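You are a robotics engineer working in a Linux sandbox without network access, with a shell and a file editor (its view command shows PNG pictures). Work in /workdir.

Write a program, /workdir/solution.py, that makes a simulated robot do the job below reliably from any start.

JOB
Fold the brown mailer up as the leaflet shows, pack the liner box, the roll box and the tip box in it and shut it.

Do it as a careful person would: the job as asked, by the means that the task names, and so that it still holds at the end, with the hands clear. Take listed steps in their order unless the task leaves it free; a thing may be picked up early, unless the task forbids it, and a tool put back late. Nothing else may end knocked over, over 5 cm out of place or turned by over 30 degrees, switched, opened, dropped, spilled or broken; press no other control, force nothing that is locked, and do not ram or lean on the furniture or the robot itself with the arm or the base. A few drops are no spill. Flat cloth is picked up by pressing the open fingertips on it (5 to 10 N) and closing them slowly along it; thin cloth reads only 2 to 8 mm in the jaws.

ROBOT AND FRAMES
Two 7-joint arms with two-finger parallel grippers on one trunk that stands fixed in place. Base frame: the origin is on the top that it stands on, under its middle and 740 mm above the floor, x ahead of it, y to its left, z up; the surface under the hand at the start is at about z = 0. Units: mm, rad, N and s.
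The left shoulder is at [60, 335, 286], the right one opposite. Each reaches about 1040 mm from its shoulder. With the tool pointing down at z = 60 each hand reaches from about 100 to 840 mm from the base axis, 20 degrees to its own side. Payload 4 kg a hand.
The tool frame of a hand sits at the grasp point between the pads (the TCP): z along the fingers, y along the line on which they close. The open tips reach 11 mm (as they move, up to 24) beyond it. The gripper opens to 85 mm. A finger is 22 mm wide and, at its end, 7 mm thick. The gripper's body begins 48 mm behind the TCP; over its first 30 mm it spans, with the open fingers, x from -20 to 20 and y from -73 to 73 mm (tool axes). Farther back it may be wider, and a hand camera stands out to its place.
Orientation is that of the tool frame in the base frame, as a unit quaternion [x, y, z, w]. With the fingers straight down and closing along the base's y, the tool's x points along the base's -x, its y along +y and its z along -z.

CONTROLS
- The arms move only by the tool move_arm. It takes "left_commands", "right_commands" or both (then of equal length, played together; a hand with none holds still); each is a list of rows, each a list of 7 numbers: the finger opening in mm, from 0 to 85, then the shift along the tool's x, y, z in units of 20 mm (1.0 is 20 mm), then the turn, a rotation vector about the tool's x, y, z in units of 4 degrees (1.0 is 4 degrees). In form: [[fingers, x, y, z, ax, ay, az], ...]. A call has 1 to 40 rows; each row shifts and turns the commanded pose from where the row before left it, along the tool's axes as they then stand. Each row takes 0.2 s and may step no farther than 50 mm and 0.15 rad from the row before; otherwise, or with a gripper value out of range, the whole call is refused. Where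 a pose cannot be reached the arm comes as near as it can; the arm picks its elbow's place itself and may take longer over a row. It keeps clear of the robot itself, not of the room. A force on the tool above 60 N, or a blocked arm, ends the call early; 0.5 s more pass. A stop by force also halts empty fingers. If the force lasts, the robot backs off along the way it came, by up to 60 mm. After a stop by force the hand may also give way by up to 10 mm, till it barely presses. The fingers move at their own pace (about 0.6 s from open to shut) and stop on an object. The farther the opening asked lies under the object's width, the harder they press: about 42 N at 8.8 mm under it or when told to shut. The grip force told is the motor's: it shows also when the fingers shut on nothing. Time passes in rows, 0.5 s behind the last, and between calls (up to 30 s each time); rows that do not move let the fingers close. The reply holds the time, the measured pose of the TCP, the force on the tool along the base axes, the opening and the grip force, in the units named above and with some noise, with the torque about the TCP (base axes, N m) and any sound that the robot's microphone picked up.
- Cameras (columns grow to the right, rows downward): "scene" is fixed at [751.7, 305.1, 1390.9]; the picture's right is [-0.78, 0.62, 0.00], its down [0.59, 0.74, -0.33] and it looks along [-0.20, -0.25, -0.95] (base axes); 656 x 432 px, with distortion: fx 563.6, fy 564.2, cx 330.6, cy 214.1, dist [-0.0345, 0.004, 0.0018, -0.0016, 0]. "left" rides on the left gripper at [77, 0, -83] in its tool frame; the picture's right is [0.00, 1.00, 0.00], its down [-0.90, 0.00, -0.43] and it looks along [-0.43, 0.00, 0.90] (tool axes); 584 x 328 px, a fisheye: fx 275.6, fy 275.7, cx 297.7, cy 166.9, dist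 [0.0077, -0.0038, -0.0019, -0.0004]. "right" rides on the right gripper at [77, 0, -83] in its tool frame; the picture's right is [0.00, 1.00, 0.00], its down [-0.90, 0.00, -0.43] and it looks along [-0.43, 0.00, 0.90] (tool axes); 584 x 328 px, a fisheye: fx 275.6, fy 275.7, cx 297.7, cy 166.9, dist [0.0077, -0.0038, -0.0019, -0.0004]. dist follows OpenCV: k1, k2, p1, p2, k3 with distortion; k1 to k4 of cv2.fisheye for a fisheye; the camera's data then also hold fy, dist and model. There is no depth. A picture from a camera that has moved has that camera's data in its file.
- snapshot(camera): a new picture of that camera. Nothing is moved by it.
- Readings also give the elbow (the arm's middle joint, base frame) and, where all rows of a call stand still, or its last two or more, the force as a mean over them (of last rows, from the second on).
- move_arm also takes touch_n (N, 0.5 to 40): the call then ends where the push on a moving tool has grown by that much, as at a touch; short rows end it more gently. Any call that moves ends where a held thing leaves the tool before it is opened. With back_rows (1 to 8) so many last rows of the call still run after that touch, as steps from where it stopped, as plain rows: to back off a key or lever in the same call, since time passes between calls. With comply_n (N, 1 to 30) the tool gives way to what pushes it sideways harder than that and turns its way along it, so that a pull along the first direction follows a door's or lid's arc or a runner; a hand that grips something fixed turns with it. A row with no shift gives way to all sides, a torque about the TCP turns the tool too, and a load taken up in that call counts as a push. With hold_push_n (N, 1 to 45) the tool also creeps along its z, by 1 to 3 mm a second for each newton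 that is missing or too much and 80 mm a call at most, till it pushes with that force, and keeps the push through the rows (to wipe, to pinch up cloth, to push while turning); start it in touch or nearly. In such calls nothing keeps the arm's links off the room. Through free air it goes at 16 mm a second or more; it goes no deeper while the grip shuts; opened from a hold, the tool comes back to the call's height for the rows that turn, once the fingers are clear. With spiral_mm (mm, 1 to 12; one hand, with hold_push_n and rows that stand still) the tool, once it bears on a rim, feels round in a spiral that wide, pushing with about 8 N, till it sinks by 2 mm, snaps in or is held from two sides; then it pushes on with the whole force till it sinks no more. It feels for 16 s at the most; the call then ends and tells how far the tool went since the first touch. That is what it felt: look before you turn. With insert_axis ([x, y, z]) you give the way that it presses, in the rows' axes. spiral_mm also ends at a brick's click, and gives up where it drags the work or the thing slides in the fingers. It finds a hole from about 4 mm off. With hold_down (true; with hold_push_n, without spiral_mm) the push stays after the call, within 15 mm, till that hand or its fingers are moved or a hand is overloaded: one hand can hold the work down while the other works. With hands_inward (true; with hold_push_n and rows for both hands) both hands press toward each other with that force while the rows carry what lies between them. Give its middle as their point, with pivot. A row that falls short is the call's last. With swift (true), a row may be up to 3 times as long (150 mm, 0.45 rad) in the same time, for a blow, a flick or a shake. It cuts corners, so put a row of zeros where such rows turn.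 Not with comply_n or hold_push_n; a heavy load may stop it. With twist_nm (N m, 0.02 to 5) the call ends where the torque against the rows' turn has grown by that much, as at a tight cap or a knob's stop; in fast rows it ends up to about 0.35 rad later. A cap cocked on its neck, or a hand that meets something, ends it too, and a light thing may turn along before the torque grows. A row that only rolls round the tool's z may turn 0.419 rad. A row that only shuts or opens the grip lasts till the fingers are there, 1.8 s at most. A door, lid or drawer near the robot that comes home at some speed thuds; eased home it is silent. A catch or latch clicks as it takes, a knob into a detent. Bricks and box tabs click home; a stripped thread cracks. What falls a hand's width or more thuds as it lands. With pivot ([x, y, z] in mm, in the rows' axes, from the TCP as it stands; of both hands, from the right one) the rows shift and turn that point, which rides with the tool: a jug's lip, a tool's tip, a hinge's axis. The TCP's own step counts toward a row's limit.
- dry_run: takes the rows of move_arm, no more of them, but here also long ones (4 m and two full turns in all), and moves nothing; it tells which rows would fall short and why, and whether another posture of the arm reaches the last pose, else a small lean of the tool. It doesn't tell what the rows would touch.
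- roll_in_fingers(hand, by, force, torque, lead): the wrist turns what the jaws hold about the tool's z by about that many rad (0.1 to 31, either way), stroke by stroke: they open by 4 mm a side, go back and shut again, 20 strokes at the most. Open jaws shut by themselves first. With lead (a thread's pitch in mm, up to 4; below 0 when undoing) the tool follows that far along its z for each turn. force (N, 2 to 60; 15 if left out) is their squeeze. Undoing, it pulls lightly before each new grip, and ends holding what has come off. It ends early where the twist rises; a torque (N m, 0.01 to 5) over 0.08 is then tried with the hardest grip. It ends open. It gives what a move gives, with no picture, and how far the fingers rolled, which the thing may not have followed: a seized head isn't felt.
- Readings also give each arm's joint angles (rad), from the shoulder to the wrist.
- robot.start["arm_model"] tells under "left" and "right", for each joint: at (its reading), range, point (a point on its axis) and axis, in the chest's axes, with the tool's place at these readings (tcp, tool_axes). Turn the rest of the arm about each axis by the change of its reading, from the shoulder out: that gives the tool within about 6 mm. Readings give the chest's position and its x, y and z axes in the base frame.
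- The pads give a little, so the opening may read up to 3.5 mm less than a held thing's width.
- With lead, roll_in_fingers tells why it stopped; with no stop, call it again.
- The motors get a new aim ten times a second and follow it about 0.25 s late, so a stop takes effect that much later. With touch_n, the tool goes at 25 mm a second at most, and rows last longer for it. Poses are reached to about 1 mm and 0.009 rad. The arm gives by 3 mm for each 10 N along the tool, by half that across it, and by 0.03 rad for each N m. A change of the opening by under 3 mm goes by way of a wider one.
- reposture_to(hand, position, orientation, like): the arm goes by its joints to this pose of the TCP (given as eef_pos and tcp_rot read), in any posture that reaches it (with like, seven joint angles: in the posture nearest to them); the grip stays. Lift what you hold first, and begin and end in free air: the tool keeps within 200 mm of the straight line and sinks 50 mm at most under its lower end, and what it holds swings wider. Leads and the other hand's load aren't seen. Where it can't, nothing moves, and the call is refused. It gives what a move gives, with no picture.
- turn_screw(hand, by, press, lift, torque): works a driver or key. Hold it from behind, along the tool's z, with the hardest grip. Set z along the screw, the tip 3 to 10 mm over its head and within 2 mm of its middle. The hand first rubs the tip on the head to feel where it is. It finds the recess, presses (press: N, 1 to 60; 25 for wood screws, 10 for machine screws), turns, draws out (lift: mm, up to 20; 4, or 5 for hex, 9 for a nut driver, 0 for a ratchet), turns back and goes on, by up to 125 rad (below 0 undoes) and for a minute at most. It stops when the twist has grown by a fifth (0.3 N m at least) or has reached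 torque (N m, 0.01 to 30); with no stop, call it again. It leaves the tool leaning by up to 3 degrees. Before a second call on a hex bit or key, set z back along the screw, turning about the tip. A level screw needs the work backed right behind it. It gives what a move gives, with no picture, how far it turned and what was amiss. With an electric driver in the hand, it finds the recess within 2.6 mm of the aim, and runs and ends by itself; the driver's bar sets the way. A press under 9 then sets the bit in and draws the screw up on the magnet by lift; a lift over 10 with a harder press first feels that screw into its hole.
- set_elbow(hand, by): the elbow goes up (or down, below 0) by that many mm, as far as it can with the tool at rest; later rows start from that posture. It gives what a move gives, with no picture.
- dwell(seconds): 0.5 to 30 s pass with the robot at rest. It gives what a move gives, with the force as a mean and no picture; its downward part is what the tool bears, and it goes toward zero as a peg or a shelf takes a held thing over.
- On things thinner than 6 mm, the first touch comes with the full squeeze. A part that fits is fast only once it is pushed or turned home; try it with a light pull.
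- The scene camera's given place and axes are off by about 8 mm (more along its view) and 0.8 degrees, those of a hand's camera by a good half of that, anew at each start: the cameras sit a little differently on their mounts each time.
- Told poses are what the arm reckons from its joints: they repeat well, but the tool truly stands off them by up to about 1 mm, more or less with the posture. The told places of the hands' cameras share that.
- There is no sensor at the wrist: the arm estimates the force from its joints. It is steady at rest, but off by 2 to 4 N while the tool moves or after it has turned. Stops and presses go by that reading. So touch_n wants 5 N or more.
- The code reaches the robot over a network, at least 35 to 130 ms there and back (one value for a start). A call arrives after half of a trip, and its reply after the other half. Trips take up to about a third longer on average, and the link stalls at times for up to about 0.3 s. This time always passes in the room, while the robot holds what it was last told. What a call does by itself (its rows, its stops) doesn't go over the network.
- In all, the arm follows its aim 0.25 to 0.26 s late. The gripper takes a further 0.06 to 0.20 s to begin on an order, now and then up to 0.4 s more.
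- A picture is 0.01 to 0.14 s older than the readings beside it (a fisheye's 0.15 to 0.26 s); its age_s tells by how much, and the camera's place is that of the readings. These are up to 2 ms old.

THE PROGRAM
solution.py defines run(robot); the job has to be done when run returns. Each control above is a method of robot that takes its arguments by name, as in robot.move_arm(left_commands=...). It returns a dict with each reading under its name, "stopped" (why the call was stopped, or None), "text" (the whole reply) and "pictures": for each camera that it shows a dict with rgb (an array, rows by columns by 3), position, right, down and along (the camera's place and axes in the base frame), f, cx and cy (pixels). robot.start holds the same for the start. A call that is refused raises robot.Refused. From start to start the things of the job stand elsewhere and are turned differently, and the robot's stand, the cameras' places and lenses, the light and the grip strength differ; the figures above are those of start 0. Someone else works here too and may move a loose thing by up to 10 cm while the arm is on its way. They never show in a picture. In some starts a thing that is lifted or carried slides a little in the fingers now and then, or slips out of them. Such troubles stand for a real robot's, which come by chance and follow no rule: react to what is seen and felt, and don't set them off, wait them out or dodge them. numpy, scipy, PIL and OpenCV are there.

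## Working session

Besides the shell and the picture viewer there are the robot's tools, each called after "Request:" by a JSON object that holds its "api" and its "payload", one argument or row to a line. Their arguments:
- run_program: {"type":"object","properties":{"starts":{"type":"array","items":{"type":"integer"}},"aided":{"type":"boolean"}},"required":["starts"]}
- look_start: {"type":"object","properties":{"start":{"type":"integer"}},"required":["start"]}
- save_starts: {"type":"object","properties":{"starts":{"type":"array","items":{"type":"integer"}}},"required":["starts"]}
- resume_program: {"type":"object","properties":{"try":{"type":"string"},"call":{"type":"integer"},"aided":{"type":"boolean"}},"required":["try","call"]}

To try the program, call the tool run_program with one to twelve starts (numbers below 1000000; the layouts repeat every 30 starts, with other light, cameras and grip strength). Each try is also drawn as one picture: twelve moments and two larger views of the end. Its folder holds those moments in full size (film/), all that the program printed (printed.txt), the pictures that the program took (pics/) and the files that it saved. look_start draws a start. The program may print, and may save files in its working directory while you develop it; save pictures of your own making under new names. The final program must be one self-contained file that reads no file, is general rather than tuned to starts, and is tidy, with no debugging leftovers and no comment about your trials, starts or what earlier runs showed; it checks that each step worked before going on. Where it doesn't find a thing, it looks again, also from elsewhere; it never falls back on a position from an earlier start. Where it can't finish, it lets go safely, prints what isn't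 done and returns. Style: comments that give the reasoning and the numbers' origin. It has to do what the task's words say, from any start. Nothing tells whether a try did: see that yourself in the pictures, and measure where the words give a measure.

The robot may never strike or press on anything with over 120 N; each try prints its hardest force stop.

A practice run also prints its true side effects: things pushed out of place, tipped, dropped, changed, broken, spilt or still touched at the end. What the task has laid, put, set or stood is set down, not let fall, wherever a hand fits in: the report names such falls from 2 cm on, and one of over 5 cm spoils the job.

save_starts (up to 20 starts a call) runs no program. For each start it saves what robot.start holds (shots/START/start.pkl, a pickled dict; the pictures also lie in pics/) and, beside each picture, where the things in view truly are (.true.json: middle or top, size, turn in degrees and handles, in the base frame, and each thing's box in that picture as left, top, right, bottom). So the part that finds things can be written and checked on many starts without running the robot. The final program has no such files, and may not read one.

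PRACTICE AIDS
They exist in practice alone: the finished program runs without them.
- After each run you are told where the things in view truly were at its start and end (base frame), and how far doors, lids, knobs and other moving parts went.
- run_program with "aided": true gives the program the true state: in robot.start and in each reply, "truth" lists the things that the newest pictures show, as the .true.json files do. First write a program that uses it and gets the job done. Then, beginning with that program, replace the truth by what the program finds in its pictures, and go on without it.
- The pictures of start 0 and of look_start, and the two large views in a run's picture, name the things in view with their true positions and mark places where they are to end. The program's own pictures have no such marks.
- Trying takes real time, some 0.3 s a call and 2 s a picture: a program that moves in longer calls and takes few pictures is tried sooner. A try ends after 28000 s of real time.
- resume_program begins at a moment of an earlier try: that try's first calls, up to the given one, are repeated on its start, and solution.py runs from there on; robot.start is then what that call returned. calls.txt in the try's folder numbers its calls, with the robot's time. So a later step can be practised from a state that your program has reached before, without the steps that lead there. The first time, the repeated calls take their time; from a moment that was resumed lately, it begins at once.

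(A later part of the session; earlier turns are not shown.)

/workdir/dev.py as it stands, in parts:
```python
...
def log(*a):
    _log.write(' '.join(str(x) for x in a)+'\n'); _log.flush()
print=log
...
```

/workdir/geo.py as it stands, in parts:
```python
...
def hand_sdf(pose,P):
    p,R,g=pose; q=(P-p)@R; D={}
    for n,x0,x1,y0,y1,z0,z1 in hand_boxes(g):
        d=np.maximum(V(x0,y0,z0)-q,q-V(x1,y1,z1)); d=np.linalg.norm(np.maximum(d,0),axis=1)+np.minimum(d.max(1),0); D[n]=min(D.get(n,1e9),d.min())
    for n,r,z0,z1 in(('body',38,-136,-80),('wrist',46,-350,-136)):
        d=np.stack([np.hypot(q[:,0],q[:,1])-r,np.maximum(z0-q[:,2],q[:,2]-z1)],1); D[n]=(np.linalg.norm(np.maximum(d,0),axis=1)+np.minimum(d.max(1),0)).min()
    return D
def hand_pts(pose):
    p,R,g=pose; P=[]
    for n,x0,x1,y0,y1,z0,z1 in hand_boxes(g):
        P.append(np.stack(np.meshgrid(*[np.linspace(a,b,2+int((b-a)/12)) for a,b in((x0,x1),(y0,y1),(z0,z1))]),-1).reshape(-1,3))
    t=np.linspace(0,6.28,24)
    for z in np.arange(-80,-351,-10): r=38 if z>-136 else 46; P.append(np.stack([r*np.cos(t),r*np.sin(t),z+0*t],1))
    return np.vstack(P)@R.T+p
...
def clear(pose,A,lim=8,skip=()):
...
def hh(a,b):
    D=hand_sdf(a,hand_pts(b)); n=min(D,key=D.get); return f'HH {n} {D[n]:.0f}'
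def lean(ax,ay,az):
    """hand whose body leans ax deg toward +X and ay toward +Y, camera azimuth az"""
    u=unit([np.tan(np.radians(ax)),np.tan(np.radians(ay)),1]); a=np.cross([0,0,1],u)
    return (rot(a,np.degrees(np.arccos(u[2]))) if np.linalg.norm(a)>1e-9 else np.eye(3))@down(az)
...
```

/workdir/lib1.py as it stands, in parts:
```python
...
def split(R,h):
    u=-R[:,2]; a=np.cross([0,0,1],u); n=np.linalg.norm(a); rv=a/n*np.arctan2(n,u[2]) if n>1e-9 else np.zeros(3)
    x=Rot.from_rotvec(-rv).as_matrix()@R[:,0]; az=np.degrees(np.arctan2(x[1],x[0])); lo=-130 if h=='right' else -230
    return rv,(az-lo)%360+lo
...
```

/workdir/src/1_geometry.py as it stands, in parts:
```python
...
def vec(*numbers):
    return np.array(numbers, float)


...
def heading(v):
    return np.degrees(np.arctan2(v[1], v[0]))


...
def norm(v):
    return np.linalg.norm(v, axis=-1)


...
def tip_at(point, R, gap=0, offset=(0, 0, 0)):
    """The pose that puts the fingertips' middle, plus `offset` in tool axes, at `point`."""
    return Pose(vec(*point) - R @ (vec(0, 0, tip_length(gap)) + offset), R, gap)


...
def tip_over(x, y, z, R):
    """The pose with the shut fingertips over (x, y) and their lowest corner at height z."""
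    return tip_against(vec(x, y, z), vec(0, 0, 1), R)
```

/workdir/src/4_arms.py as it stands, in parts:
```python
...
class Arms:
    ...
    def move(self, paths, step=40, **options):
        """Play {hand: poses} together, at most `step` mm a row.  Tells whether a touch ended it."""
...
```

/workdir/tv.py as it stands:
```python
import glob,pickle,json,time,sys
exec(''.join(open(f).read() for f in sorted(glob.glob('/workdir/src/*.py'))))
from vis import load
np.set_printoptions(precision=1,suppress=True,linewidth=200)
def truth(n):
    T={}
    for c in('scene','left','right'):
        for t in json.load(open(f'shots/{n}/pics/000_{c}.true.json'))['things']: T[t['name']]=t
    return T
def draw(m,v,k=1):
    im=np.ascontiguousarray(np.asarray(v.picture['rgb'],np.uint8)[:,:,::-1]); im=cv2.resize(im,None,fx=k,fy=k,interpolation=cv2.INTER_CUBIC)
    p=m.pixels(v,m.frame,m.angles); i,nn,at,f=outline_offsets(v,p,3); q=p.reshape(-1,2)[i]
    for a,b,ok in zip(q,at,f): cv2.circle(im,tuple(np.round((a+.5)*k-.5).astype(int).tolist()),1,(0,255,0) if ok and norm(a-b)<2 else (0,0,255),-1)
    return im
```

Request:
{"api": "run_program", "payload": {
  "starts": [3,19,26,8,21,12],
  "aided": true
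}}

```text
start 3: the program ran to its end; ended at 1127 s after 367 calls; force stops 0; side effects: none; picture: runs/048_start3/film.png
truly, at the start (base frame, mm): brown mailer middle [354.0, -222.0, 2.0], turned 89.0 degrees; liner box middle [233.0, 77.0, 8.0], turned -12.0 degrees; brown mailer inside top [350.0, -222.0, 3.0], turned 89.0 degrees; roll box middle [379.0, 158.0, 8.0], turned -86.0 degrees; tip box middle [261.0, -588.0, 8.0], turned 21.0 degrees; brown mailer right wall top middle [356.0, -49.0, 2.0], turned to 0.0 degrees (shut 90.0, open 0.0); brown mailer right inner wall middle [356.0, -11.0, 2.0], turned to 0.0 degrees (shut 90.0, open 0.0); brown mailer right outer wall middle [355.0, -88.0, 2.0], turned to -0.0 degrees (shut 90.0, open 0.0); brown mailer left inner wall middle [352.0, -433.0, 2.0], turned to 0.0 degrees (shut 90.0, open 0.0); brown mailer right front ear middle [448.0, -102.0, 2.0], turned to -0.0 degrees (shut 90.0, open 0.0); brown mailer left wall top middle [352.0, -395.0, 2.0], turned to 0.0 degrees (shut 90.0, open 0.0); brown mailer right back ear middle [262.0, -100.0, 2.0], turned to 0.0 degrees (shut 90.0, open 0.0); brown mailer left outer wall middle [353.0, -356.0, 2.0], turned to -0.0 degrees (shut 90.0, open 0.0); brown mailer left front ear middle [446.0, -344.0, 2.0], turned to -0.0 degrees (shut 90.0, open 0.0); brown mailer left back ear middle [260.0, -342.0, 2.0], turned to 0.0 degrees (shut 90.0, open 0.0); brown mailer front wall middle [448.0, -223.0, 2.0], turned to -0.0 degrees (shut 90.0, open 0.0)
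truly, at the end (base frame, mm): brown mailer left wall top middle [342.0, 97.0, 73.0], turned to 86.5 degrees (shut 90.0, open 0.0); brown mailer right wall top middle [342.0, -93.0, 72.0], turned to 91.9 degrees (shut 90.0, open 0.0); brown mailer left lid wing middle [343.0, 87.0, 44.0], turned to 93.7 degrees (shut 90.0, open 0.0); brown mailer right lid wing middle [343.0, -84.0, 44.0], turned to 92.2 degrees (shut 90.0, open 0.0); brown mailer lid middle [342.0, 2.0, 71.0], turned to 90.6 degrees (shut 90.0, open 0.0); brown mailer left outer wall middle [342.0, 101.0, 37.0], turned to 89.6 degrees (shut 90.0, open 0.0); brown mailer left inner wall middle [342.0, 93.0, 38.0], turned to 92.9 degrees (shut 90.0, open 0.0); brown mailer right outer wall middle [342.0, -96.0, 37.0], turned to 89.6 degrees (shut 90.0, open 0.0); brown mailer right inner wall middle [342.0, -89.0, 37.0], turned to 87.5 degrees (shut 90.0, open 0.0); brown mailer tuck flap middle [286.0, 2.0, 37.0], turned to 89.0 degrees (shut 90.0, open 0.0); brown mailer front wall middle [282.0, 2.0, 37.0], turned to 88.8 degrees (shut 90.0, open 0.0); brown mailer back wall middle [400.0, 2.0, 37.0], turned to 91.1 degrees (shut 90.0, open 0.0)
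truly, parts that move: brown mailer right wall top turns from 90 (shut) to 0 (open) degrees: 0 at the start, -0.3 to 94 on the way, 91.9 at the end; brown mailer right inner wall turns from 90 (shut) to 0 (open) degrees: 0 at the start, 0 to 137.9 on the way, 87.5 at the end; brown mailer right outer wall turns from 90 (shut) to 0 (open) degrees: -0 at the start, -2.5 to 90.4 on the way, 89.6 at the end; brown mailer left inner wall turns from 90 (shut) to 0 (open) degrees: 0 at the start, 0 to 138.3 on the way, 92.9 at the end; brown mailer right front ear turns from 90 (shut) to 0 (open) degrees: -0 at the start, -44.9 to 149.8 on the way, 89.5 at the end; brown mailer left wall top turns from 90 (shut) to 0 (open) degrees: 0 at the start, 0 to 90.3 on the way, 86.5 at the end; brown mailer right back ear turns from 90 (shut) to 0 (open) degrees: 0 at the start, -34.1 to 142.4 on the way, 89.5 at the end; brown mailer left outer wall turns from 90 (shut) to 0 (open) degrees: -0 at the start, -2.8 to 90.4 on the way, 89.6 at the end

start 19: the program ran to its end; ended at 1125 s after 364 calls; force stops 0; side effects: none; picture: runs/048_start19/film.png
truly, at the start (base frame, mm): brown mailer middle [257.0, -190.0, 2.0], turned 72.0 degrees; liner box middle [440.0, 20.0, 8.0], turned -120.0 degrees; brown mailer inside top [253.0, -189.0, 3.0], turned 72.0 degrees; roll box middle [372.0, 153.0, 8.0], turned -29.0 degrees; tip box middle [280.0, -626.0, 8.0], turned -42.0 degrees; brown mailer right inner wall middle [321.0, 11.0, 2.0], turned to 0.0 degrees (shut 90.0, open 0.0); brown mailer right wall top middle [309.0, -25.0, 2.0], turned to 0.0 degrees (shut 90.0, open 0.0); brown mailer right front ear middle [382.0, -102.0, 2.0], turned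 to -0.0 degrees (shut 90.0, open 0.0); brown mailer right outer wall middle [298.0, -62.0, 2.0], turned to -0.0 degrees (shut 90.0, open 0.0); brown mailer right back ear middle [205.0, -46.0, 2.0], turned to 0.0 degrees (shut 90.0, open 0.0); brown mailer front wall middle [347.0, -218.0, 2.0], turned to 0.0 degrees (shut 90.0, open 0.0); brown mailer back wall middle [167.0, -161.0, 2.0], turned to -0.0 degrees (shut 90.0, open 0.0); brown mailer right lid wing middle [113.0, -25.0, 2.0], turned to 0.0 degrees (shut 90.0, open 0.0); brown mailer left front ear middle [309.0, -334.0, 2.0], turned to -0.0 degrees (shut 90.0, open 0.0); brown mailer lid middle [78.0, -133.0, 2.0], turned to -0.0 degrees (shut 90.0, open 0.0); brown mailer left outer wall middle [216.0, -317.0, 2.0], turned to -0.0 degrees (shut 90.0, open 0.0)
truly, at the end (base frame, mm): brown mailer right wall top middle [344.0, -108.0, 72.0], turned to 92.0 degrees (shut 90.0, open 0.0); brown mailer left wall top middle [339.0, 82.0, 73.0], turned to 88.7 degrees (shut 90.0, open 0.0); brown mailer right lid wing middle [345.0, -98.0, 44.0], turned to 93.9 degrees (shut 90.0, open 0.0); brown mailer lid middle [342.0, -13.0, 71.0], turned to 90.6 degrees (shut 90.0, open 0.0); brown mailer left lid wing middle [340.0, 72.0, 44.0], turned to 93.6 degrees (shut 90.0, open 0.0); brown mailer right outer wall middle [344.0, -111.0, 37.0], turned to 89.6 degrees (shut 90.0, open 0.0); brown mailer right inner wall middle [344.0, -104.0, 37.0], turned to 87.4 degrees (shut 90.0, open 0.0); brown mailer left outer wall middle [339.0, 86.0, 37.0], turned to 89.6 degrees (shut 90.0, open 0.0); brown mailer left inner wall middle [339.0, 78.0, 38.0], turned to 90.7 degrees (shut 90.0, open 0.0); brown mailer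 tuck flap middle [285.0, -14.0, 37.0], turned to 89.1 degrees (shut 90.0, open 0.0); brown mailer front wall middle [282.0, -14.0, 37.0], turned to 89.2 degrees (shut 90.0, open 0.0); brown mailer back wall middle [400.0, -11.0, 37.0], turned to 91.1 degrees (shut 90.0, open 0.0)
truly, parts that move: brown mailer right inner wall turns from 90 (shut) to 0 (open) degrees: 0 at the start, 0 to 135.2 on the way, 87.4 at the end; brown mailer right wall top turns from 90 (shut) to 0 (open) degrees: 0 at the start, -0.3 to 94.1 on the way, 92 at the end; brown mailer right front ear turns from 90 (shut) to 0 (open) degrees: -0 at the start, -40.9 to 151.2 on the way, 89.5 at the end; brown mailer right outer wall turns from 90 (shut) to 0 (open) degrees: -0 at the start, -0.1 to 90.4 on the way, 89.6 at the end; brown mailer right back ear turns from 90 (shut) to 0 (open) degrees: 0 at the start, -34.5 to 143.7 on the way, 89.5 at the end; brown mailer front wall turns from 90 (shut) to 0 (open) degrees: 0 at the start, 0 to 150.2 on the way, 89.2 at the end; brown mailer back wall turns from 90 (shut) to 0 (open) degrees: -0 at the start, -0 to 148.7 on the way, 91.1 at the end; brown mailer right lid wing turns from 90 (shut) to 0 (open) degrees: 0 at the start, 0 to 157.5 on the way, 93.9 at the end

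start 26: the program ran to its end; ended at 1160 s after 361 calls; force stops 0; side effects: none; picture: runs/048_start26/film.png
truly, at the start (base frame, mm): brown mailer middle [481.0, -153.0, 2.0], turned 111.0 degrees; liner box middle [304.0, 103.0, 8.0], turned -91.0 degrees; brown mailer inside top [478.0, -154.0, 3.0], turned 111.0 degrees; roll box middle [516.0, 52.0, 8.0], turned -158.0 degrees; tip box middle [442.0, -582.0, 8.0], turned -135.0 degrees; brown mailer right front ear middle [525.0, -6.0, 2.0], turned to -0.0 degrees (shut 90.0, open 0.0); brown mailer right outer wall middle [433.0, -28.0, 2.0], turned to -0.0 degrees (shut 90.0, open 0.0); brown mailer left inner wall middle [557.0, -350.0, 2.0], turned to 0.0 degrees (shut 90.0, open 0.0); brown mailer right wall top middle [420.0, 9.0, 2.0], turned to 0.0 degrees (shut 90.0, open 0.0); brown mailer right inner wall middle [406.0, 44.0, 2.0], turned to 0.0 degrees (shut 90.0, open 0.0); brown mailer front wall middle [569.0, -119.0, 2.0], turned to 0.0 degrees (shut 90.0, open 0.0); brown mailer left wall top middle [543.0, -314.0, 2.0], turned to 0.0 degrees (shut 90.0, open 0.0); brown mailer left back ear middle [438.0, -299.0, 2.0], turned to 0.0 degrees (shut 90.0, open 0.0); brown mailer left outer wall middle [529.0, -278.0, 2.0], turned to -0.0 degrees (shut 90.0, open 0.0); brown mailer left lid wing middle [347.0, -326.0, 2.0], turned to 0.0 degrees (shut 90.0, open 0.0); brown mailer right back ear middle [351.0, -73.0, 2.0], turned to 0.0 degrees (shut 90.0, open 0.0)
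truly, at the end (base frame, mm): brown mailer middle [342.0, 12.0, 2.0], turned -93.0 degrees; brown mailer left wall top middle [346.0, 107.0, 73.0], turned to 90.4 degrees (shut 90.0, open 0.0); brown mailer right wall top middle [337.0, -83.0, 72.0], turned to 91.1 degrees (shut 90.0, open 0.0); brown mailer left lid wing middle [347.0, 97.0, 44.0], turned to 94.6 degrees (shut 90.0, open 0.0); brown mailer lid middle [342.0, 12.0, 71.0], turned to 90.8 degrees (shut 90.0, open 0.0); brown mailer right lid wing middle [339.0, -73.0, 44.0], turned to 93.9 degrees (shut 90.0, open 0.0); brown mailer left outer wall middle [346.0, 111.0, 37.0], turned to 89.6 degrees (shut 90.0, open 0.0); brown mailer left inner wall middle [346.0, 103.0, 38.0], turned to 89.1 degrees (shut 90.0, open 0.0); brown mailer right outer wall middle [337.0, -86.0, 37.0], turned to 89.6 degrees (shut 90.0, open 0.0); brown mailer right inner wall middle [337.0, -79.0, 37.0], turned to 88.4 degrees (shut 90.0, open 0.0); brown mailer tuck flap middle [285.0, 15.0, 37.0], turned to 88.9 degrees (shut 90.0, open 0.0); brown mailer front wall middle [282.0, 15.0, 37.0], turned to 89.2 degrees (shut 90.0, open 0.0); brown mailer back wall middle [400.0, 9.0, 37.0], turned to 91.1 degrees (shut 90.0, open 0.0)
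truly, parts that move: brown mailer right front ear turns from 90 (shut) to 0 (open) degrees: -0 at the start, -38.4 to 149 on the way, 89.5 at the end; brown mailer right outer wall turns from 90 (shut) to 0 (open) degrees: -0 at the start, -0.1 to 90.4 on the way, 89.6 at the end; brown mailer left inner wall turns from 90 (shut) to 0 (open) degrees: 0 at the start, 0 to 137.8 on the way, 89.1 at the end; brown mailer right wall top turns from 90 (shut) to 0 (open) degrees: 0 at the start, -0.1 to 92.8 on the way, 91.1 at the end; brown mailer right inner wall turns from 90 (shut) to 0 (open) degrees: 0 at the start, 0 to 130.7 on the way, 88.4 at the end; brown mailer front wall turns from 90 (shut) to 0 (open) degrees: 0 at the start, 0 to 149.6 on the way, 89.2 at the end; brown mailer left wall top turns from 90 (shut) to 0 (open) degrees: 0 at the start, -0.1 to 93.8 on the way, 90.4 at the end; brown mailer left back ear turns from 90 (shut) to 0 (open) degrees: 0 at the start, -32.3 to 144.3 on the way, 89.5 at the end

start 8: the program ran to its end; ended at 1345 s after 444 calls; force stops 0; side effects: none; picture: runs/048_start8/film.png
truly, at the start (base frame, mm): brown mailer middle [395.0, 87.0, 2.0], turned 150.0 degrees; liner box middle [179.0, 329.0, 8.0], turned 44.0 degrees; brown mailer inside top [393.0, 84.0, 3.0], turned 150.0 degrees; roll box middle [108.0, 94.0, 8.0], turned 88.0 degrees; tip box middle [659.0, -103.0, 8.0], turned -139.0 degrees; brown mailer left back ear middle [452.0, -55.0, 2.0], turned to 0.0 degrees (shut 90.0, open 0.0); brown mailer left lid wing middle [398.0, -132.0, 2.0], turned to 0.0 degrees (shut 90.0, open 0.0); brown mailer left outer wall middle [510.0, 19.0, 2.0], turned to -0.0 degrees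 (shut 90.0, open 0.0); brown mailer left wall top middle [544.0, 0.0, 2.0], turned to 0.0 degrees (shut 90.0, open 0.0); brown mailer back wall middle [347.0, 6.0, 2.0], turned to -0.0 degrees (shut 90.0, open 0.0); brown mailer lid middle [300.0, -75.0, 2.0], turned to -0.0 degrees (shut 90.0, open 0.0); brown mailer left inner wall middle [577.0, -20.0, 2.0], turned to 0.0 degrees (shut 90.0, open 0.0); brown mailer front wall middle [443.0, 168.0, 2.0], turned to 0.0 degrees (shut 90.0, open 0.0); brown mailer tuck flap middle [255.0, -151.0, 2.0], turned to -0.0 degrees (shut 90.0, open 0.0); brown mailer right front ear middle [337.0, 229.0, 2.0], turned to -0.0 degrees (shut 90.0, open 0.0); brown mailer left front ear middle [547.0, 106.0, 2.0], turned to -0.0 degrees (shut 90.0, open 0.0)
truly, at the end (base frame, mm): brown mailer middle [337.0, 9.0, 2.0], turned -93.0 degrees; brown mailer left wall top middle [342.0, 104.0, 73.0], turned to 89.5 degrees (shut 90.0, open 0.0); brown mailer right wall top middle [331.0, -86.0, 72.0], turned to 92.0 degrees (shut 90.0, open 0.0); brown mailer left lid wing middle [342.0, 94.0, 45.0], turned to 93.4 degrees (shut 90.0, open 0.0); brown mailer lid middle [337.0, 9.0, 71.0], turned to 90.4 degrees (shut 90.0, open 0.0); brown mailer right lid wing middle [333.0, -76.0, 45.0], turned to 93.8 degrees (shut 90.0, open 0.0); brown mailer left outer wall middle [342.0, 107.0, 37.0], turned to 89.6 degrees (shut 90.0, open 0.0); brown mailer left inner wall middle [342.0, 100.0, 38.0], turned to 89.9 degrees (shut 90.0, open 0.0); brown mailer right outer wall middle [331.0, -89.0, 37.0], turned to 89.6 degrees (shut 90.0, open 0.0); brown mailer right inner wall middle [331.0, -82.0, 37.0], turned to 87.4 degrees (shut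 90.0, open 0.0); brown mailer tuck flap middle [280.0, 12.0, 38.0], turned to 89.3 degrees (shut 90.0, open 0.0); brown mailer front wall middle [277.0, 12.0, 37.0], turned to 89.0 degrees (shut 90.0, open 0.0); brown mailer back wall middle [395.0, 6.0, 37.0], turned to 91.1 degrees (shut 90.0, open 0.0); leaflet middle [482.0, -460.0, 133.0], turned 164.0 degrees
truly, parts that move: brown mailer left back ear turns from 90 (shut) to 0 (open) degrees: 0 at the start, -27.9 to 144.5 on the way, 89.5 at the end; brown mailer left lid wing turns from 90 (shut) to 0 (open) degrees: 0 at the start, 0 to 156.9 on the way, 93.4 at the end; brown mailer left outer wall turns from 90 (shut) to 0 (open) degrees: -0 at the start, -0.1 to 90.4 on the way, 89.6 at the end; brown mailer left wall top turns from 90 (shut) to 0 (open) degrees: 0 at the start, -0.2 to 93.2 on the way, 89.5 at the end; brown mailer back wall turns from 90 (shut) to 0 (open) degrees: -0 at the start, -0.2 to 147.1 on the way, 91.1 at the end; brown mailer lid turns from 90 (shut) to 0 (open) degrees: -0 at the start, -61.5 to 90.4 on the way, 90.4 at the end; brown mailer left inner wall turns from 90 (shut) to 0 (open) degrees: 0 at the start, 0 to 137.1 on the way, 89.9 at the end; brown mailer front wall turns from 90 (shut) to 0 (open) degrees: 0 at the start, 0 to 149 on the way, 89 at the end

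start 21: the program ran to its end; ended at 526 s after 175 calls; force stops 0; side effects: none; picture: runs/048_start21/film.png
truly, at the start (base frame, mm): brown mailer middle [416.0, 159.0, 2.0], turned 130.0 degrees; liner box middle [39.0, 121.0, 8.0], turned 95.0 degrees; brown mailer inside top [413.0, 156.0, 3.0], turned 130.0 degrees; roll box middle [192.0, 385.0, 8.0], turned 0.0 degrees; tip box middle [668.0, -297.0, 8.0], turned 50.0 degrees; brown mailer left back ear middle [424.0, 6.0, 2.0], turned to 0.0 degrees (shut 90.0, open 0.0); brown mailer left lid wing middle [347.0, -49.0, 2.0], turned to 0.0 degrees (shut 90.0, open 0.0); brown mailer back wall middle [344.0, 97.0, 2.0], turned to -0.0 degrees (shut 90.0, open 0.0); brown mailer lid middle [273.0, 37.0, 2.0], turned to -0.0 degrees (shut 90.0, open 0.0); brown mailer left outer wall middle [503.0, 57.0, 2.0], turned to -0.0 degrees (shut 90.0, open 0.0); brown mailer left wall top middle [528.0, 27.0, 2.0], turned to 0.0 degrees (shut 90.0, open 0.0); brown mailer tuck flap middle [205.0, -21.0, 2.0], turned to -0.0 degrees (shut 90.0, open 0.0); brown mailer left inner wall middle [553.0, -2.0, 2.0], turned to 0.0 degrees (shut 90.0, open 0.0); brown mailer right front ear middle [408.0, 312.0, 2.0], turned to -0.0 degrees (shut 90.0, open 0.0); brown mailer right lid wing middle [199.0, 124.0, 2.0], turned to 0.0 degrees (shut 90.0, open 0.0); brown mailer right back ear middle [266.0, 191.0, 2.0], turned to 0.0 degrees (shut 90.0, open 0.0)
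truly, at the end (base frame, mm): brown mailer middle [336.0, 11.0, 2.0], turned -92.0 degrees; liner box middle [39.0, 121.0, 8.0], turned 95.0 degrees; brown mailer inside top [340.0, 11.0, 3.0], turned -92.0 degrees; roll box middle [192.0, 385.0, 8.0], turned 0.0 degrees; tip box middle [668.0, -297.0, 8.0], turned 50.0 degrees; brown mailer right lid wing middle [450.0, -107.0, 110.0], turned to 1.1 degrees (shut 90.0, open 0.0); brown mailer left lid wing middle [458.0, 120.0, 110.0], turned to 0.0 degrees (shut 90.0, open 0.0); brown mailer lid middle [454.0, 7.0, 110.0], turned to -32.0 degrees (shut 90.0, open 0.0); brown mailer tuck flap middle [519.0, 4.0, 171.0], turned to -0.7 degrees (shut 90.0, open 0.0); brown mailer right front ear middle [293.0, -83.0, 40.0], turned to 88.5 degrees (shut 90.0, open 0.0); brown mailer right back ear middle [374.0, -88.0, 41.0], turned to 85.3 degrees (shut 90.0, open 0.0); brown mailer left front ear middle [266.0, 133.0, 34.0], turned to -18.8 degrees (shut 90.0, open 0.0); brown mailer left back ear middle [415.0, 128.0, 33.0], turned to -17.1 degrees (shut 90.0, open 0.0); brown mailer front wall middle [270.0, 13.0, 36.0], turned to 79.7 degrees (shut 90.0, open 0.0); brown mailer left outer wall middle [340.0, 145.0, 2.0], turned to 0.1 degrees (shut 90.0, open 0.0); brown mailer right outer wall middle [331.0, -123.0, 2.0], turned to 0.0 degrees (shut 90.0, open 0.0)
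truly, parts that move: brown mailer left back ear turns from 90 (shut) to 0 (open) degrees: 0 at the start, -35.3 to 0.1 on the way, -17.1 at the end; brown mailer left lid wing turns from 90 (shut) to 0 (open) degrees: 0 at the start, 0 to 0.1 on the way, 0 at the end; brown mailer back wall turns from 90 (shut) to 0 (open) degrees: -0 at the start, -0 to 148.8 on the way, 75.5 at the end; brown mailer lid turns from 90 (shut) to 0 (open) degrees: -0 at the start, -63.2 to 62.4 on the way, -32 at the end; brown mailer left outer wall turns from 90 (shut) to 0 (open) degrees: -0 at the start, -0 to 0.1 on the way, 0.1 at the end; brown mailer left wall top turns from 90 (shut) to 0 (open) degrees: 0 at the start, -0.1 to 0 on the way, -0.1 at the end; brown mailer tuck flap turns from 90 (shut) to 0 (open) degrees: -0 at the start, -0.8 to -0 on the way, -0.7 at the end; brown mailer left inner wall turns from 90 (shut) to 0 (open) degrees: 0 at the start, -0.1 to 0 on the way, -0.1 at the end

start 12: the program ran to its end; ended at 907 s after 321 calls; force stops 2, the hardest at 60 N; side effects: none; picture: runs/048_start12/film.png
truly, at the start (base frame, mm): brown mailer middle [434.0, -169.0, 2.0], turned 143.0 degrees; liner box middle [317.0, 144.0, 8.0], turned 165.0 degrees; brown mailer inside top [432.0, -173.0, 3.0], turned 143.0 degrees; roll box middle [133.0, -33.0, 8.0], turned 31.0 degrees; tip box middle [551.0, -423.0, 8.0], turned -148.0 degrees; brown mailer right front ear middle [393.0, -22.0, 2.0], turned to -0.0 degrees (shut 90.0, open 0.0); brown mailer front wall middle [491.0, -94.0, 2.0], turned to 0.0 degrees (shut 90.0, open 0.0); brown mailer left lid wing middle [413.0, -387.0, 2.0], turned to 0.0 degrees (shut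 90.0, open 0.0); brown mailer right outer wall middle [327.0, -89.0, 2.0], turned to -0.0 degrees (shut 90.0, open 0.0); brown mailer left back ear middle [476.0, -317.0, 2.0], turned to 0.0 degrees (shut 90.0, open 0.0); brown mailer right wall top middle [296.0, -65.0, 2.0], turned to 0.0 degrees (shut 90.0, open 0.0); brown mailer lid middle [322.0, -319.0, 2.0], turned to -0.0 degrees (shut 90.0, open 0.0); brown mailer tuck flap middle [268.0, -391.0, 2.0], turned to -0.0 degrees (shut 90.0, open 0.0); brown mailer right inner wall middle [266.0, -43.0, 2.0], turned to 0.0 degrees (shut 90.0, open 0.0); brown mailer back wall middle [378.0, -245.0, 2.0], turned to -0.0 degrees (shut 90.0, open 0.0); brown mailer left front ear middle [587.0, -168.0, 2.0], turned to -0.0 degrees (shut 90.0, open 0.0)
truly, at the end (base frame, mm): brown mailer middle [340.0, 21.0, 2.0], turned -93.0 degrees; liner box middle [175.0, 215.0, 8.0], turned 45.0 degrees; brown mailer inside top [344.0, 21.0, 3.0], turned -93.0 degrees; roll box middle [91.0, -126.0, 8.0], turned -60.0 degrees; tip box middle [551.0, -423.0, 8.0], turned -148.0 degrees; brown mailer tuck flap middle [397.0, 18.0, 219.0], turned to 1.4 degrees (shut 90.0, open 0.0); brown mailer right lid wing middle [395.0, -96.0, 130.0], turned to 0.9 degrees (shut 90.0, open 0.0); brown mailer left lid wing middle [409.0, 131.0, 130.0], turned to -4.1 degrees (shut 90.0, open 0.0); brown mailer left inner wall middle [347.0, 151.0, 89.0], turned to 73.4 degrees (shut 90.0, open 0.0); brown mailer lid middle [401.0, 18.0, 130.0], turned to 5.3 degrees (shut 90.0, open 0.0); brown mailer left wall top middle [348.0, 169.0, 57.0], turned to 2.2 degrees (shut 90.0, open 0.0); brown mailer left front ear middle [313.0,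 118.0, 36.0], turned to 88.0 degrees (shut 90.0, open 0.0); brown mailer left back ear middle [380.0, 116.0, 37.0], turned to 85.2 degrees (shut 90.0, open 0.0); brown mailer left outer wall middle [346.0, 143.0, 28.0], turned to 48.0 degrees (shut 90.0, open 0.0); brown mailer right back ear middle [370.0, -79.0, 37.0], turned to 83.7 degrees (shut 90.0, open 0.0); brown mailer right front ear middle [303.0, -72.0, 36.0], turned to 89.8 degrees (shut 90.0, open 0.0)
truly, parts that move: brown mailer right front ear turns from 90 (shut) to 0 (open) degrees: -0 at the start, -44 to 151.8 on the way, 89.8 at the end; brown mailer front wall turns from 90 (shut) to 0 (open) degrees: 0 at the start, 0 to 151 on the way, 90.1 at the end; brown mailer left lid wing turns from 90 (shut) to 0 (open) degrees: 0 at the start, -15.2 to 0 on the way, -4.1 at the end; brown mailer right outer wall turns from 90 (shut) to 0 (open) degrees: -0 at the start, -0.1 to 0.6 on the way, 0.1 at the end; brown mailer left back ear turns from 90 (shut) to 0 (open) degrees: 0 at the start, -28.1 to 144.3 on the way, 85.2 at the end; brown mailer right wall top turns from 90 (shut) to 0 (open) degrees: 0 at the start, 0 to 11 on the way, 0.6 at the end; brown mailer lid turns from 90 (shut) to 0 (open) degrees: -0 at the start, -61.4 to 61.4 on the way, 5.3 at the end; brown mailer tuck flap turns from 90 (shut) to 0 (open) degrees: -0 at the start, -0.7 to 5.3 on the way, 1.4 at the end
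```

```bash
cd /workdir && ./sm 048 170 | grep -vE "^===|held thing left|heard: click, click *$"
```

```text
##### 048_start12
#46 R[174 215 41] F[5 1 0] g40 !r sw-38 put_on_table | M[1 -0 y-0] TEXT right hand out of reach, approached as far as the arm can: row 27 (row 27: the arm would meet the 
Turning the blank: a pose was out of reach
#228 L[-92 1 32] F[-2 1 0] g20 R[37 -3 6] F[1 -1 1] fold_side | M[-2 -1 y0] LIW 131 LWT 33 TEXT stopped in row 3 (right hand): the force on the tool passed its limit at 6
The left side wall: stopped in row 3 (right hand): the force on the tool passed its limit at 60 N (the readings are from after the stop); the commanded pose is now the me
#253 L[-78 -3 47] F[0 1 0] g66 R[34 -3 6] F[1 0 2] fold_side | M[-1 1 y0] LIW 117 LOW 81 LBE 90 TEXT stopped in row 8 (right hand): the force on the tool passed its limit
The left side wall: stopped in row 8 (right hand): the force on the tool passed its limit at 60 N (the readings are from after the stop); the commanded pose is now the me
The left side wall: the side wall did not click
The left side wall: the side wall did not click
ABORT GiveUp('The left side wall: no success in 4 tries') 
##### 048_start19
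pack roll box None [0. 0.] 0 [-32. 2.4 11.] 3.0 0
pack tip box None [0. 0.] 0 [32.1 0.6 11.] -178.0 0
pack liner box None [0. 0.] 0 [-0.2 -8.5 27.] 92.0 0
END call 364 wall 2228 {'FW': 90, 'LFE': 90, 'RFE': 90, 'RLW': 94, 'lid': 90, 'BW': 85, 'RBE': 89, 'LBE': 89, 'RIW': 86, 'RWT': 93, 'LIW': 89, 'LWT': 89, 'TF': 89, 'LOW':
##### 048_start21
ABORT GiveUp('Ears: no success in 4 tries') 
##### 048_start26
pack roll box None [0. 0.] 0 [-32. 1.7 11.] -3.0 0
pack tip box None [0. 0.] 0 [32.7 2.3 11.] 178.0 0
pack liner box None [0. 0.] 0 [0. -8.8 27.] 88.0 0
END call 361 wall 2224 {'FW': 90, 'LFE': 90, 'RFE': 90, 'RLW': 94, 'lid': 91, 'BW': 84, 'RBE': 89, 'LBE': 89, 'RIW': 88, 'RWT': 91, 'LIW': 88, 'LWT': 92, 'TF': 89, 'LOW':
##### 048_start3
pack roll box None [0. 0.] 0 [-31.9 -1.5 11.] 0.0 0
pack tip box None [0. 0.] 0 [32. -2.4 11.] -180.0 0
pack liner box None [0. 0.] 0 [2.9 -8.6 27.] -90.0 0
END call 367 wall 2069 {'ROW': 90, 'LFE': 89, 'LOW': 90, 'FW': 89, 'RFE': 90, 'RLW': 92, 'lid': 90, 'BW': 86, 'RBE': 89, 'LBE': 89, 'RIW': 86, 'RWT': 92, 'LIW': 92, 'LWT'
##### 048_start8
Turning the blank: the box slipped out of the fingers
pack roll box None [0. 0.] 0 [-34.2 0.5 11.] 178.0 0
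Packing the tip box: the box slipped out of the fingers
pack tip box None [0. 0.] 0 [32.4 3.2 11.] 178.0 0
pack liner box None [0. 0.] 0 [1.2 -9.4 27.] -92.0 0
END call 444 wall 2325 {'FW': 89, 'LFE': 90, 'RFE': 89, 'RLW': 94, 'lid': 90, 'BW': 85, 'RBE': 89, 'LBE': 89, 'RIW': 86, 'RWT': 92, 'LIW': 89, 'LWT': 90, 'TF': 89, 'LOW':
```

```bash
cd /workdir && cat > l1 <<'E'
#!/bin/bash
# l1 run from to
cat /workdir/runs/$1/log.txt | sed -E 's/ +/ /g; s/\[ /[/g; s/ \]/]/g; s/; the commanded pose is now the measured one//' | awk -v a="$2" -v b="$3" '/^#[0-9]/{n=substr($1,2)+0} n>=a&&n<=b' | grep -v look_from | cut -c1-${4:-190}
E
chmod +x l1; ./l1 048_start21 112 175 | grep -E "crease|feel|FIT|hold_base" | head -44; ./l1 048_start12 213 232; ./l1 048_start12 240 256
```

```text
#114 R[263 -6 5] F[0 3 1] !r sw21 q4=2.41 crease_inner_wall | M[2 2 y0] 
#115 R[262 -6 0] F[2 0 -1] !r sw20 q4=2.42 feel_edge | M[2 2 y0] 
#116 R[263 -6 0] F[1 0 0] !r sw20 q4=2.42 feel_edge | M[2 2 y0] 
#117 R[251 -6 2] F[-1 -1 4] feel_edge | M[2 2 y0] 
#118 R[245 -5 3] F[4 0 6] crease_inner_wall | M[2 2 y0] 
#119 R[203 -6 62] F[2 0 -1] crease_inner_wall | M[3 2 y0] 
#120 R[247 -6 88] F[0 0 -1] crease_inner_wall | M[3 2 y0] 
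FIT 0.97 at [335.2 12.3] -91.8 true-est M[0 -0 y-0] FW 80/80 BW 76/77 lid -31/-32 RFE 88/89 RBE 83/85 RIW 0/0 LFE -19/-19 LBE -19/-17
#128 L[-38 0 6] F[-1 6 -4] hold_base | M[0 -0 y-0] 
#130 R[262 -6 7] F[0 0 -2] crease_inner_wall | M[0 -0 y-0] 
#131 R[262 -6 0] F[1 -2 2] feel_edge | M[0 -0 y-0] 
#132 R[262 -6 0] F[0 -2 2] feel_edge | M[0 -0 y-0] 
#133 R[249 -6 2] F[-4 1 4] feel_edge | M[0 -0 y-0] 
#134 R[244 -6 3] F[3 1 6] crease_inner_wall | M[0 -0 y-0] 
#135 R[204 -6 62] F[-2 2 -1] crease_inner_wall | M[1 -0 y-0] 
#136 R[249 -5 88] F[-2 0 2] crease_inner_wall | M[1 -0 y-0] 
FIT 0.97 at [335.2 12.2] -91.9 true-est M[1 -0 y-0] FW 80/80 BW 75/77 lid -31/-32 RFE 88/89 RBE 84/85 RIW 0/0 LFE -19/-19 LBE -18/-17
#144 L[-37 -1 7] F[-1 6 -3] hold_base | M[1 -0 y-0] 
#146 R[263 -5 6] F[-1 0 0] crease_inner_wall | M[1 -0 y-0] 
#147 R[263 -5 0] F[2 1 -2] !r sw15 q4=2.41 feel_edge | M[1 -0 y-0] 
#148 R[263 -6 0] F[2 2 0] !r sw15 q4=2.42 feel_edge | M[1 -0 y-0] 
#149 R[249 -6 2] F[-1 -4 6] feel_edge | M[1 -0 y-0] 
#150 R[243 -6 3] F[3 -2 8] crease_inner_wall | M[1 -0 y-0] 
#151 R[203 -6 62] F[0 -1 -1] crease_inner_wall | M[1 -0 y-0] 
#152 R[248 -6 89] F[-3 0 -1] crease_inner_wall | M[1 -0 y-0] 
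FIT 0.97 at [335.5 11.6] -92.0 true-est M[1 -0 y-0] FW 80/80 BW 75/77 lid -31/-32 RFE 88/89 RBE 84/85 RIW -0/0 LFE -19/-19 LBE -18/-17
#160 L[-37 0 6] F[-2 7 -5] hold_base | M[1 -0 y-0] 
#162 R[263 -6 6] F[-2 -1 -1] crease_inner_wall | M[1 -0 y-0] 
#163 R[263 -6 0] F[2 -2 1] !r sw15 q4=2.41 feel_edge | M[1 -0 y-0] 
#164 R[263 -6 0] F[1 -2 0] !r sw15 q4=2.41 feel_edge | M[1 -0 y-0] 
#165 R[249 -6 2] F[-3 1 7] feel_edge | M[1 1 y-0] 
#166 R[244 -6 2] F[0 1 9] crease_inner_wall | M[1 1 y-0] 
#167 R[204 -6 62] F[0 1 0] crease_inner_wall | M[1 1 y-0] 
#168 R[249 -6 88] F[-4 1 1] crease_inner_wall | M[1 1 y-0] 
FIT 0.97 at [335.5 11.3] -92.0 true-est M[0 0 y-0] FW 80/80 BW 75/77 lid -32/-32 RFE 88/89 RBE 85/85 RIW -0/0 LFE -19/-19 LBE -19/-17
#213 R[38 -3 10] F[1 0 -2] hold_base | M[1 -0 y0] 
#214 R[38 -3 5] F[7 -4 39] push | M[1 -0 y0] 
#215 L[-220 251 117] F[0 0 1] square_walls | M[1 -0 y0] 
#216 L[-70 250 117] F[-1 -1 0] square_walls | M[1 -0 y0] 
#217 L[-71 4 208] F[0 2 0] square_walls | M[1 1 y0] TF 2 BW 92 lid 23 
#218 L[-200 32 279] F[1 1 1] square_walls | M[-0 1 y0] BW 88 lid 4 
#219 L[-74 -111 50] F[1 1 2] !l sw14 q4=2.45 square_walls | M[-0 1 y0] 
#220 L[-75 -91 50] F[0 1 1] !l sw15 q4=2.41 square_walls | M[-0 1 y0] FW 90 
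#221 L[-75 -91 110] F[0 2 1] square_walls | M[-0 1 y0] 
#222 L[-266 -5 29] F[1 1 0] R[37 -3 5] F[6 -3 39] fold_side | M[-0 1 y0] 
#223 L[-113 -6 103] F[0 2 1] R[37 -3 5] F[5 -4 39] fold_side | M[-0 1 y0] LIW 42 LWT 6 LOW 70 LBE 87 
#224 L[-141 -6 83] F[2 1 3] g70 R[37 -3 5] F[6 -4 39] fold_side | M[-0 1 y0] LIW 44 
#225 L[-106 -6 87] F[0 2 1] g70 R[37 -3 5] F[6 -4 38] fold_side | M[-0 1 y0] LIW 40 LOW 88 LBE 89 
#226 L[-89 -5 86] F[-1 1 1] g70 R[37 -3 5] F[6 -4 38] fold_side | M[-0 1 y0] LWT 8 LIW 48 LOW 90 LFE 90 
#227 L[-87 -5 36] F[1 0 4] g24 R[37 -3 5] F[6 -4 38] fold_side | M[-0 1 y0] LIW 138 LWT 17 
#228 L[-92 1 32] F[-2 1 0] g20 R[37 -3 6] F[1 -1 1] fold_side | M[-2 -1 y0] LIW 131 LWT 33 TEXT stopped in row 3 (right hand): the force on the tool passed its limit at 60 N (the readings ar
The left side wall: stopped in row 3 (right hand): the force on the tool passed its limit at 60 N (the readings are from after the stop)
#229 L[-93 -1 45] F[-3 1 -1] recover | M[-2 -1 y0] LIW 110 LOW 84 LWT 19 
#230 L[-91 -11 131] F[0 1 -1] withdraw | M[-3 -1 y0] LIW 74 BW 87 LWT 13 LFE 88 LBE 85 
#231 R[37 -3 23] F[-1 1 -3] recover | M[-3 -1 y0] 
#232 R[39 -37 130] F[1 0 -2] withdraw | M[-3 -1 y0] LOW 49 
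#240 R[37 -3 5] F[9 -6 40] push | M[2 -0 y0] 
#241 L[-220 251 117] F[1 0 1] square_walls | M[2 -0 y0] 
#242 L[-70 251 117] F[0 0 0] square_walls | M[2 -0 y0] 
#243 L[-71 4 208] F[2 4 1] square_walls | M[2 -0 y0] TF 5 BW 81 lid 38 LLW -10 
#244 L[-201 32 279] F[1 0 0] square_walls | M[2 -0 y0] BW 87 lid 5 LOW 46 
#245 L[-75 -111 49] F[-1 0 2] !l sw14 q4=2.46 square_walls | M[2 -0 y0] 
#246 L[-75 -90 50] F[1 2 1] !l sw16 q4=2.42 square_walls | M[2 -0 y0] 
#247 L[-75 -91 110] F[0 1 0] square_walls | M[2 -0 y0] 
#248 L[-267 -5 30] F[0 0 2] R[37 -3 5] F[7 -4 38] fold_side | M[2 -0 y0] 
#249 L[-113 -6 103] F[1 2 0] R[37 -3 5] F[7 -3 40] fold_side | M[1 -0 y0] LLW -1 
#250 L[-141 -5 82] F[2 1 2] g70 R[37 -3 5] F[7 -4 40] fold_side | M[1 -0 y0] 
#251 L[-107 -6 80] F[1 0 1] g80 R[37 -2 5] F[7 -4 40] !l sw50 fold_side | M[1 -0 y0] LOW 54 
#252 L[-89 -5 85] F[-1 0 -2] g73 R[37 -2 5] F[6 -4 40] fold_side | M[1 -0 y0] LIW 76 LWT 2 LOW 71 LBE 87 
#253 L[-78 -3 47] F[0 1 0] g66 R[34 -3 6] F[1 0 2] fold_side | M[-1 1 y0] LIW 117 LOW 81 LBE 90 TEXT stopped in row 8 (right hand): the force on the tool passed its limit at 60 N (the readin
The left side wall: stopped in row 8 (right hand): the force on the tool passed its limit at 60 N (the readings are from after the stop)
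#254 L[-79 -3 53] F[0 1 1] recover | M[-1 1 y0] LIW 74 LOW 73 LBE 88 
#255 L[-82 -5 130] F[0 0 0] withdraw | M[-1 1 y-1] LBE 85 
#256 R[35 -2 23] F[0 0 -2] recover | M[-1 1 y-1] 
```

```bash
cd /workdir && sed -n '226,229p' runs/048_start12/calls.txt | cut -c1-300; ls runs/048_start12/film; cat > t7.py <<'E'
exec(open('tv.py').read())
import geo as G
side=-1
def pads(outer, inner):
    span, (x, z) = vec(*outer) - inner, (vec(*outer) + inner) / 2
    return tip_at((side * x, -6, z), lean(-side * heading(span), 0, -90), float(norm(span)))
def astride(y, z, tilt, gap): return tip_at((side * 95, y, z), lean(0, -tilt, -90), gap)
P=[pads((117,65),(60,105))]+[pads(o,i) for o,i in (((112, 58), (53, 92)), ((107, 52), (49, 79)), ((104, 46), (49, 66)), ((102, 42), (53, 55)),((101, 38), (60, 45)), ((101, 35), (69, 38)), ((100.5, 33), (78, 33)))]+[astride(4,31,10,19),astride(15,28,20,19),astride(19,9,20,9)]
for H in [tip_over(37,-3,0+3,lean(1,-17,-90)),tip_over(45,-3,3,lean(6,-17,-90)),tip_over(37,-3,3,lean(8,-17,-90))]:
    print([G.hh(H,p)[3:] for p in P]); print(G.clear(H,{'FW':90,'BW':88,'lid':4,'FE':88,'BE':86,'RIW':26},12))
E
python t7.py; ./l1 048_start12 257 321 150 | grep -E "fold_side|push|FIT" | sed -n '1,26p'; ./l1 048_start12 36 50 260
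```

```text
226 698.6 s move_arm
227 700.7 s move_arm
228 701.8 s move_arm
229 703.4 s move_arm
00_0s.png
01_29s.png
02_75s.png
03_102s.png
04_143s.png
05_192s.png
06_271s.png
07_351s.png
08_440s.png
09_553s.png
10_733s.png
11_907s.png
['link 30', 'link 22', 'link 17', 'link 13', 'link 10', 'link 9', 'link 7', 'link 2', 'link 7', 'link 7', 'link 8']
RFE:link 4
['link 47', 'link 37', 'link 33', 'link 29', 'link 27', 'link 25', 'link 22', 'link 18', 'link 24', 'link 23', 'link 24']
RFE:link -5, RFE:palm 2, RBE:link 12
['link 42', 'link 32', 'link 29', 'link 25', 'link 22', 'link 20', 'link 18', 'link 14', 'link 19', 'link 18', 'link 19']
RFE:link -3, RFE:palm 7
FIT 0.90 at [337.2 19.2] -91.6 true-est M[1 -0 y-0] FW 87/90 BW 87/87 lid 7/5 RFE 91/90 RBE 82/84 RIW 24/24 LFE 86/88 LBE 86/85 LOW 51/48 LWT 0/2 LIW 
#265 R[37 -3 5] F[7 -4 38] push | M[1 -0 y-0] 
#273 L[-267 -6 29] F[1 1 1] R[36 -3 5] F[5 -3 40] fold_side | M[0 1 y-0] 
#274 L[-112 -6 102] F[1 2 0] R[36 -3 5] F[5 -3 39] fold_side | M[0 1 y-0] LLW -4 LOW 56 
#275 L[-141 -6 83] F[1 2 2] g70 R[36 -3 5] F[5 -3 39] fold_side | M[0 1 y1] LIW 79 LOW 52 
#276 L[-106 -6 80] F[1 2 2] g80 R[36 -3 5] F[4 -3 39] !l sw50 fold_side | M[0 1 y1] LIW 75 LOW 55 
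#277 L[-89 -6 86] F[0 1 -1] g72 R[36 -3 5] F[5 -3 40] fold_side | M[0 1 y1] LIW 73 LWT -6 LOW 73 LBE 87 
#278 L[-84 -5 45] F[5 -2 7] g68 R[36 -3 5] F[5 -4 39] fold_side | M[0 1 y-0] LIW 113 LOW 75 LWT 3 LBE 96 
#279 L[-87 15 36] F[11 -3 23] g70 R[34 -1 5] F[6 -4 40] !l sw-18 fold_side | M[-1 3 y-0] LOW 73 LBE 88 
#280 L[-92 18 27] F[3 -2 42] g81 !l sw-20 push | M[-1 3 y-0] 
#281 L[-94 19 24] F[0 4 38] !l sw-22 push | M[-1 3 y-0] 
#282 L[-94 19 24] F[0 0 40] R[34 -1 5] F[2 -3 41] !l sw-22 fold_side | M[-1 3 y-0] 
FIT 0.89 at [338.6 20.1] -92.3 true-est M[1 0 y0] FW 87/90 BW 85/87 lid 7/6 RFE 91/90 RBE 83/84 RIW 23/24 LFE 86/88 LBE 87/85 LOW 49/48 LWT 9/2 LIW 65
#294 R[37 -3 5] F[7 -5 40] push | M[1 0 y0] 
#302 L[-267 -6 29] F[1 2 0] R[36 -3 5] F[6 -3 39] fold_side | M[0 0 y0] 
#303 L[-113 -6 103] F[0 1 1] R[36 -3 5] F[7 -3 38] fold_side | M[0 0 y0] LLW -4 LOW 55 
#304 L[-141 -7 82] F[2 1 2] g71 R[36 -3 5] F[7 -3 38] fold_side | M[0 0 y0] LIW 80 LOW 52 
#305 L[-106 -6 80] F[1 0 1] g80 R[36 -3 5] F[7 -4 38] !l sw51 fold_side | M[0 0 y0] LIW 75 LOW 55 
#306 L[-89 -6 86] F[0 0 0] g72 R[36 -3 5] F[7 -3 39] fold_side | M[0 0 y0] LIW 73 LWT -7 LOW 74 LBE 87 
#307 L[-85 -5 45] F[4 -2 9] g68 R[36 -3 5] F[6 -3 37] fold_side | M[0 0 y0] LIW 113 LWT 3 LBE 96 
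#308 L[-87 13 36] F[10 -6 24] g71 R[35 -1 5] F[4 -1 40] !l sw-19 q4=2.41 fold_side | M[-2 2 y-1] LBE 88 
#309 L[-92 16 27] F[4 -6 38] g82 !l sw-22 push | M[-2 2 y-1] 
#310 L[-94 16 24] F[2 -1 33] !l sw-23 push | M[-2 2 y-1] 
#311 L[-94 16 24] F[2 -3 41] R[34 -1 5] F[3 0 40] !l sw-23 fold_side | M[-2 2 y-1] 
FIT 0.88 at [340.2 22.1] -93.1 true-est M[1 -0 y0] FW 87/90 BW 86/87 lid 7/6 RFE 92/90 RBE 83/84 RIW 23/24 LFE 85/88 LBE 88/85 LOW 50/48 LWT 1/2 LIW 7
#36 L[400 402 329] F[0 1 0] step_aside | M[1 -0 y-0] 
#37 L[144 650 330] F[0 2 0] step_aside | M[1 -0 y-0] 
#40 R[317 146 115] F[0 0 0] g66 !r sw-34 hover_over | M[1 -0 y-0] 
hover_over liner box ('right', np.float64(164.6939457011633)) [316.4 144.7] -15 err [-0.6 0.7] -0
#42 R[317 145 31] F[-2 -1 1] g66 !r sw-34 pick | M[1 -0 y-0] 
#43 R[317 145 13] F[2 0 0] g66 !r sw-33 pick | M[1 -0 y-0] 
#44 R[316 145 8] F[2 0 1] g40 !r sw-33 pick | M[1 -0 y-0] 
#45 R[317 145 38] F[3 1 -1] g40 !r sw-34 pick | M[1 -0 y-0] 
#46 R[174 215 41] F[5 1 0] g40 !r sw-38 put_on_table | M[1 -0 y-0] TEXT right hand out of reach, approached as far as the arm can: row 27 (row 27: the arm would meet the robot's body; short by 19.0 mm and 0.0 rad)
Turning the blank: a pose was out of reach
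#47 R[174 216 8] F[-2 0 1] g40 !r sw-38 recover | M[1 -0 y-0] 
#48 R[174 216 9] F[-2 0 0] g48 !r sw-38 recover | M[1 -0 y-0] 
#49 R[174 215 131] F[0 0 -1] g48 !r sw-38 withdraw | M[1 -0 y-0] 
```

```bash
cd /workdir && cat > t8.py <<'E'
exec(open('t7.py').read().split('for H in')[0])
from scipy.optimize import differential_evolution
LP=np.vstack([G.hand_pts(p)[::2] for p in P[3:]])
def card(A): 
    return np.vstack([G.move(k,G.PTS[k],A)[::3] for k in('FW','BW','lid','TF','RFE','RBE','RLW','LLW')])
C=np.vstack([card({'FW':90,'BW':88,'lid':4,'FE':88,'BE':86}),card({'FW':90,'BW':92,'lid':24,'FE':88,'BE':86})])
LP=LP[LP[:,0]>-70]
def score(x):
    H=tip_over(x[0],x[1],3,lean(x[2],x[3],x[4])); a=min(G.hand_sdf(H,LP).values()); b=min(G.hand_sdf(H,C).values())-1.5
    return a,b
for az in(-90,-75,-60,-45,-105,-120,-135):
    r=differential_evolution(lambda x:-min(score([*x,az])[0]/3,score([*x,az])[1]),[(20,75),(-35,35),(-10,20),(-26,0)],maxiter=14,popsize=8,seed=1,polish=False)
    print(az,r.x,np.round(score([*r.x,az]),1),flush=True)
print(score([37,-3,1,-17,-90]))
E
timeout 560 python t8.py
```

```text
-90 [ 48.3  15.4  -6.  -23.5] [8.1 3.3]
-75 [ 39.4  13.9   3.9 -24.8] [13.2  4.3]
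-60 [ 33.6  12.5  13.4 -23.6] [27.8  0.9]
-45 [ 28.9  19.   16.7 -23.5] [29.2 -1.4]
-105 [ 44.7   2.7  -3.8 -21.3] [6.5 2.4]
-120 [ 20.2  20.3   5.4 -25.8] [-0.7 -0.6]
-135 [ 37.4  21.3   2.7 -23.1] [ 1.7 -2.1]
(np.float64(5.579856013349924), np.float64(0.8470174013047469))
```

```bash
cd /workdir && cat > t9.py <<'E'
exec(open('t8.py').read().split('for az in')[0])
C=card({'FW':90,'BW':88,'lid':5,'FE':88,'BE':86})
for az in(-90,-60,-45,-30,0,-135,-150,180):
    r=differential_evolution(lambda x:-min(score([*x,az])[0]/3,score([*x,az])[1]),[(20,80),(-35,35),(-10,25),(-26,5)],maxiter=14,popsize=8,seed=1,polish=False)
    print(az,r.x,np.round(score([*r.x,az]),1),flush=True)
E
timeout 560 python t9.py
```

```text
-90 [ 56.5  23.9  -6.2 -13.3] [14.8  4.9]
-60 [28.9 -9.2 13.2 -3.5] [21.4  7.3]
-45 [ 30.3  19.3  10.9 -14.6] [20.7  7. ]
-30 [ 31.3 -10.7  11.3   2.9] [19.6  3.5]
0 [60.5  1.  -1.  -4.1] [29.5  2.1]
-135 [24.7  6.4 12.3 -4. ] [11.8  3.9]
-150 [42.5 -3.2  9.4 -0.8] [4.7 1.8]
180 [61.3 -1.5  8.2 -2.4] [3.8 1.7]
```

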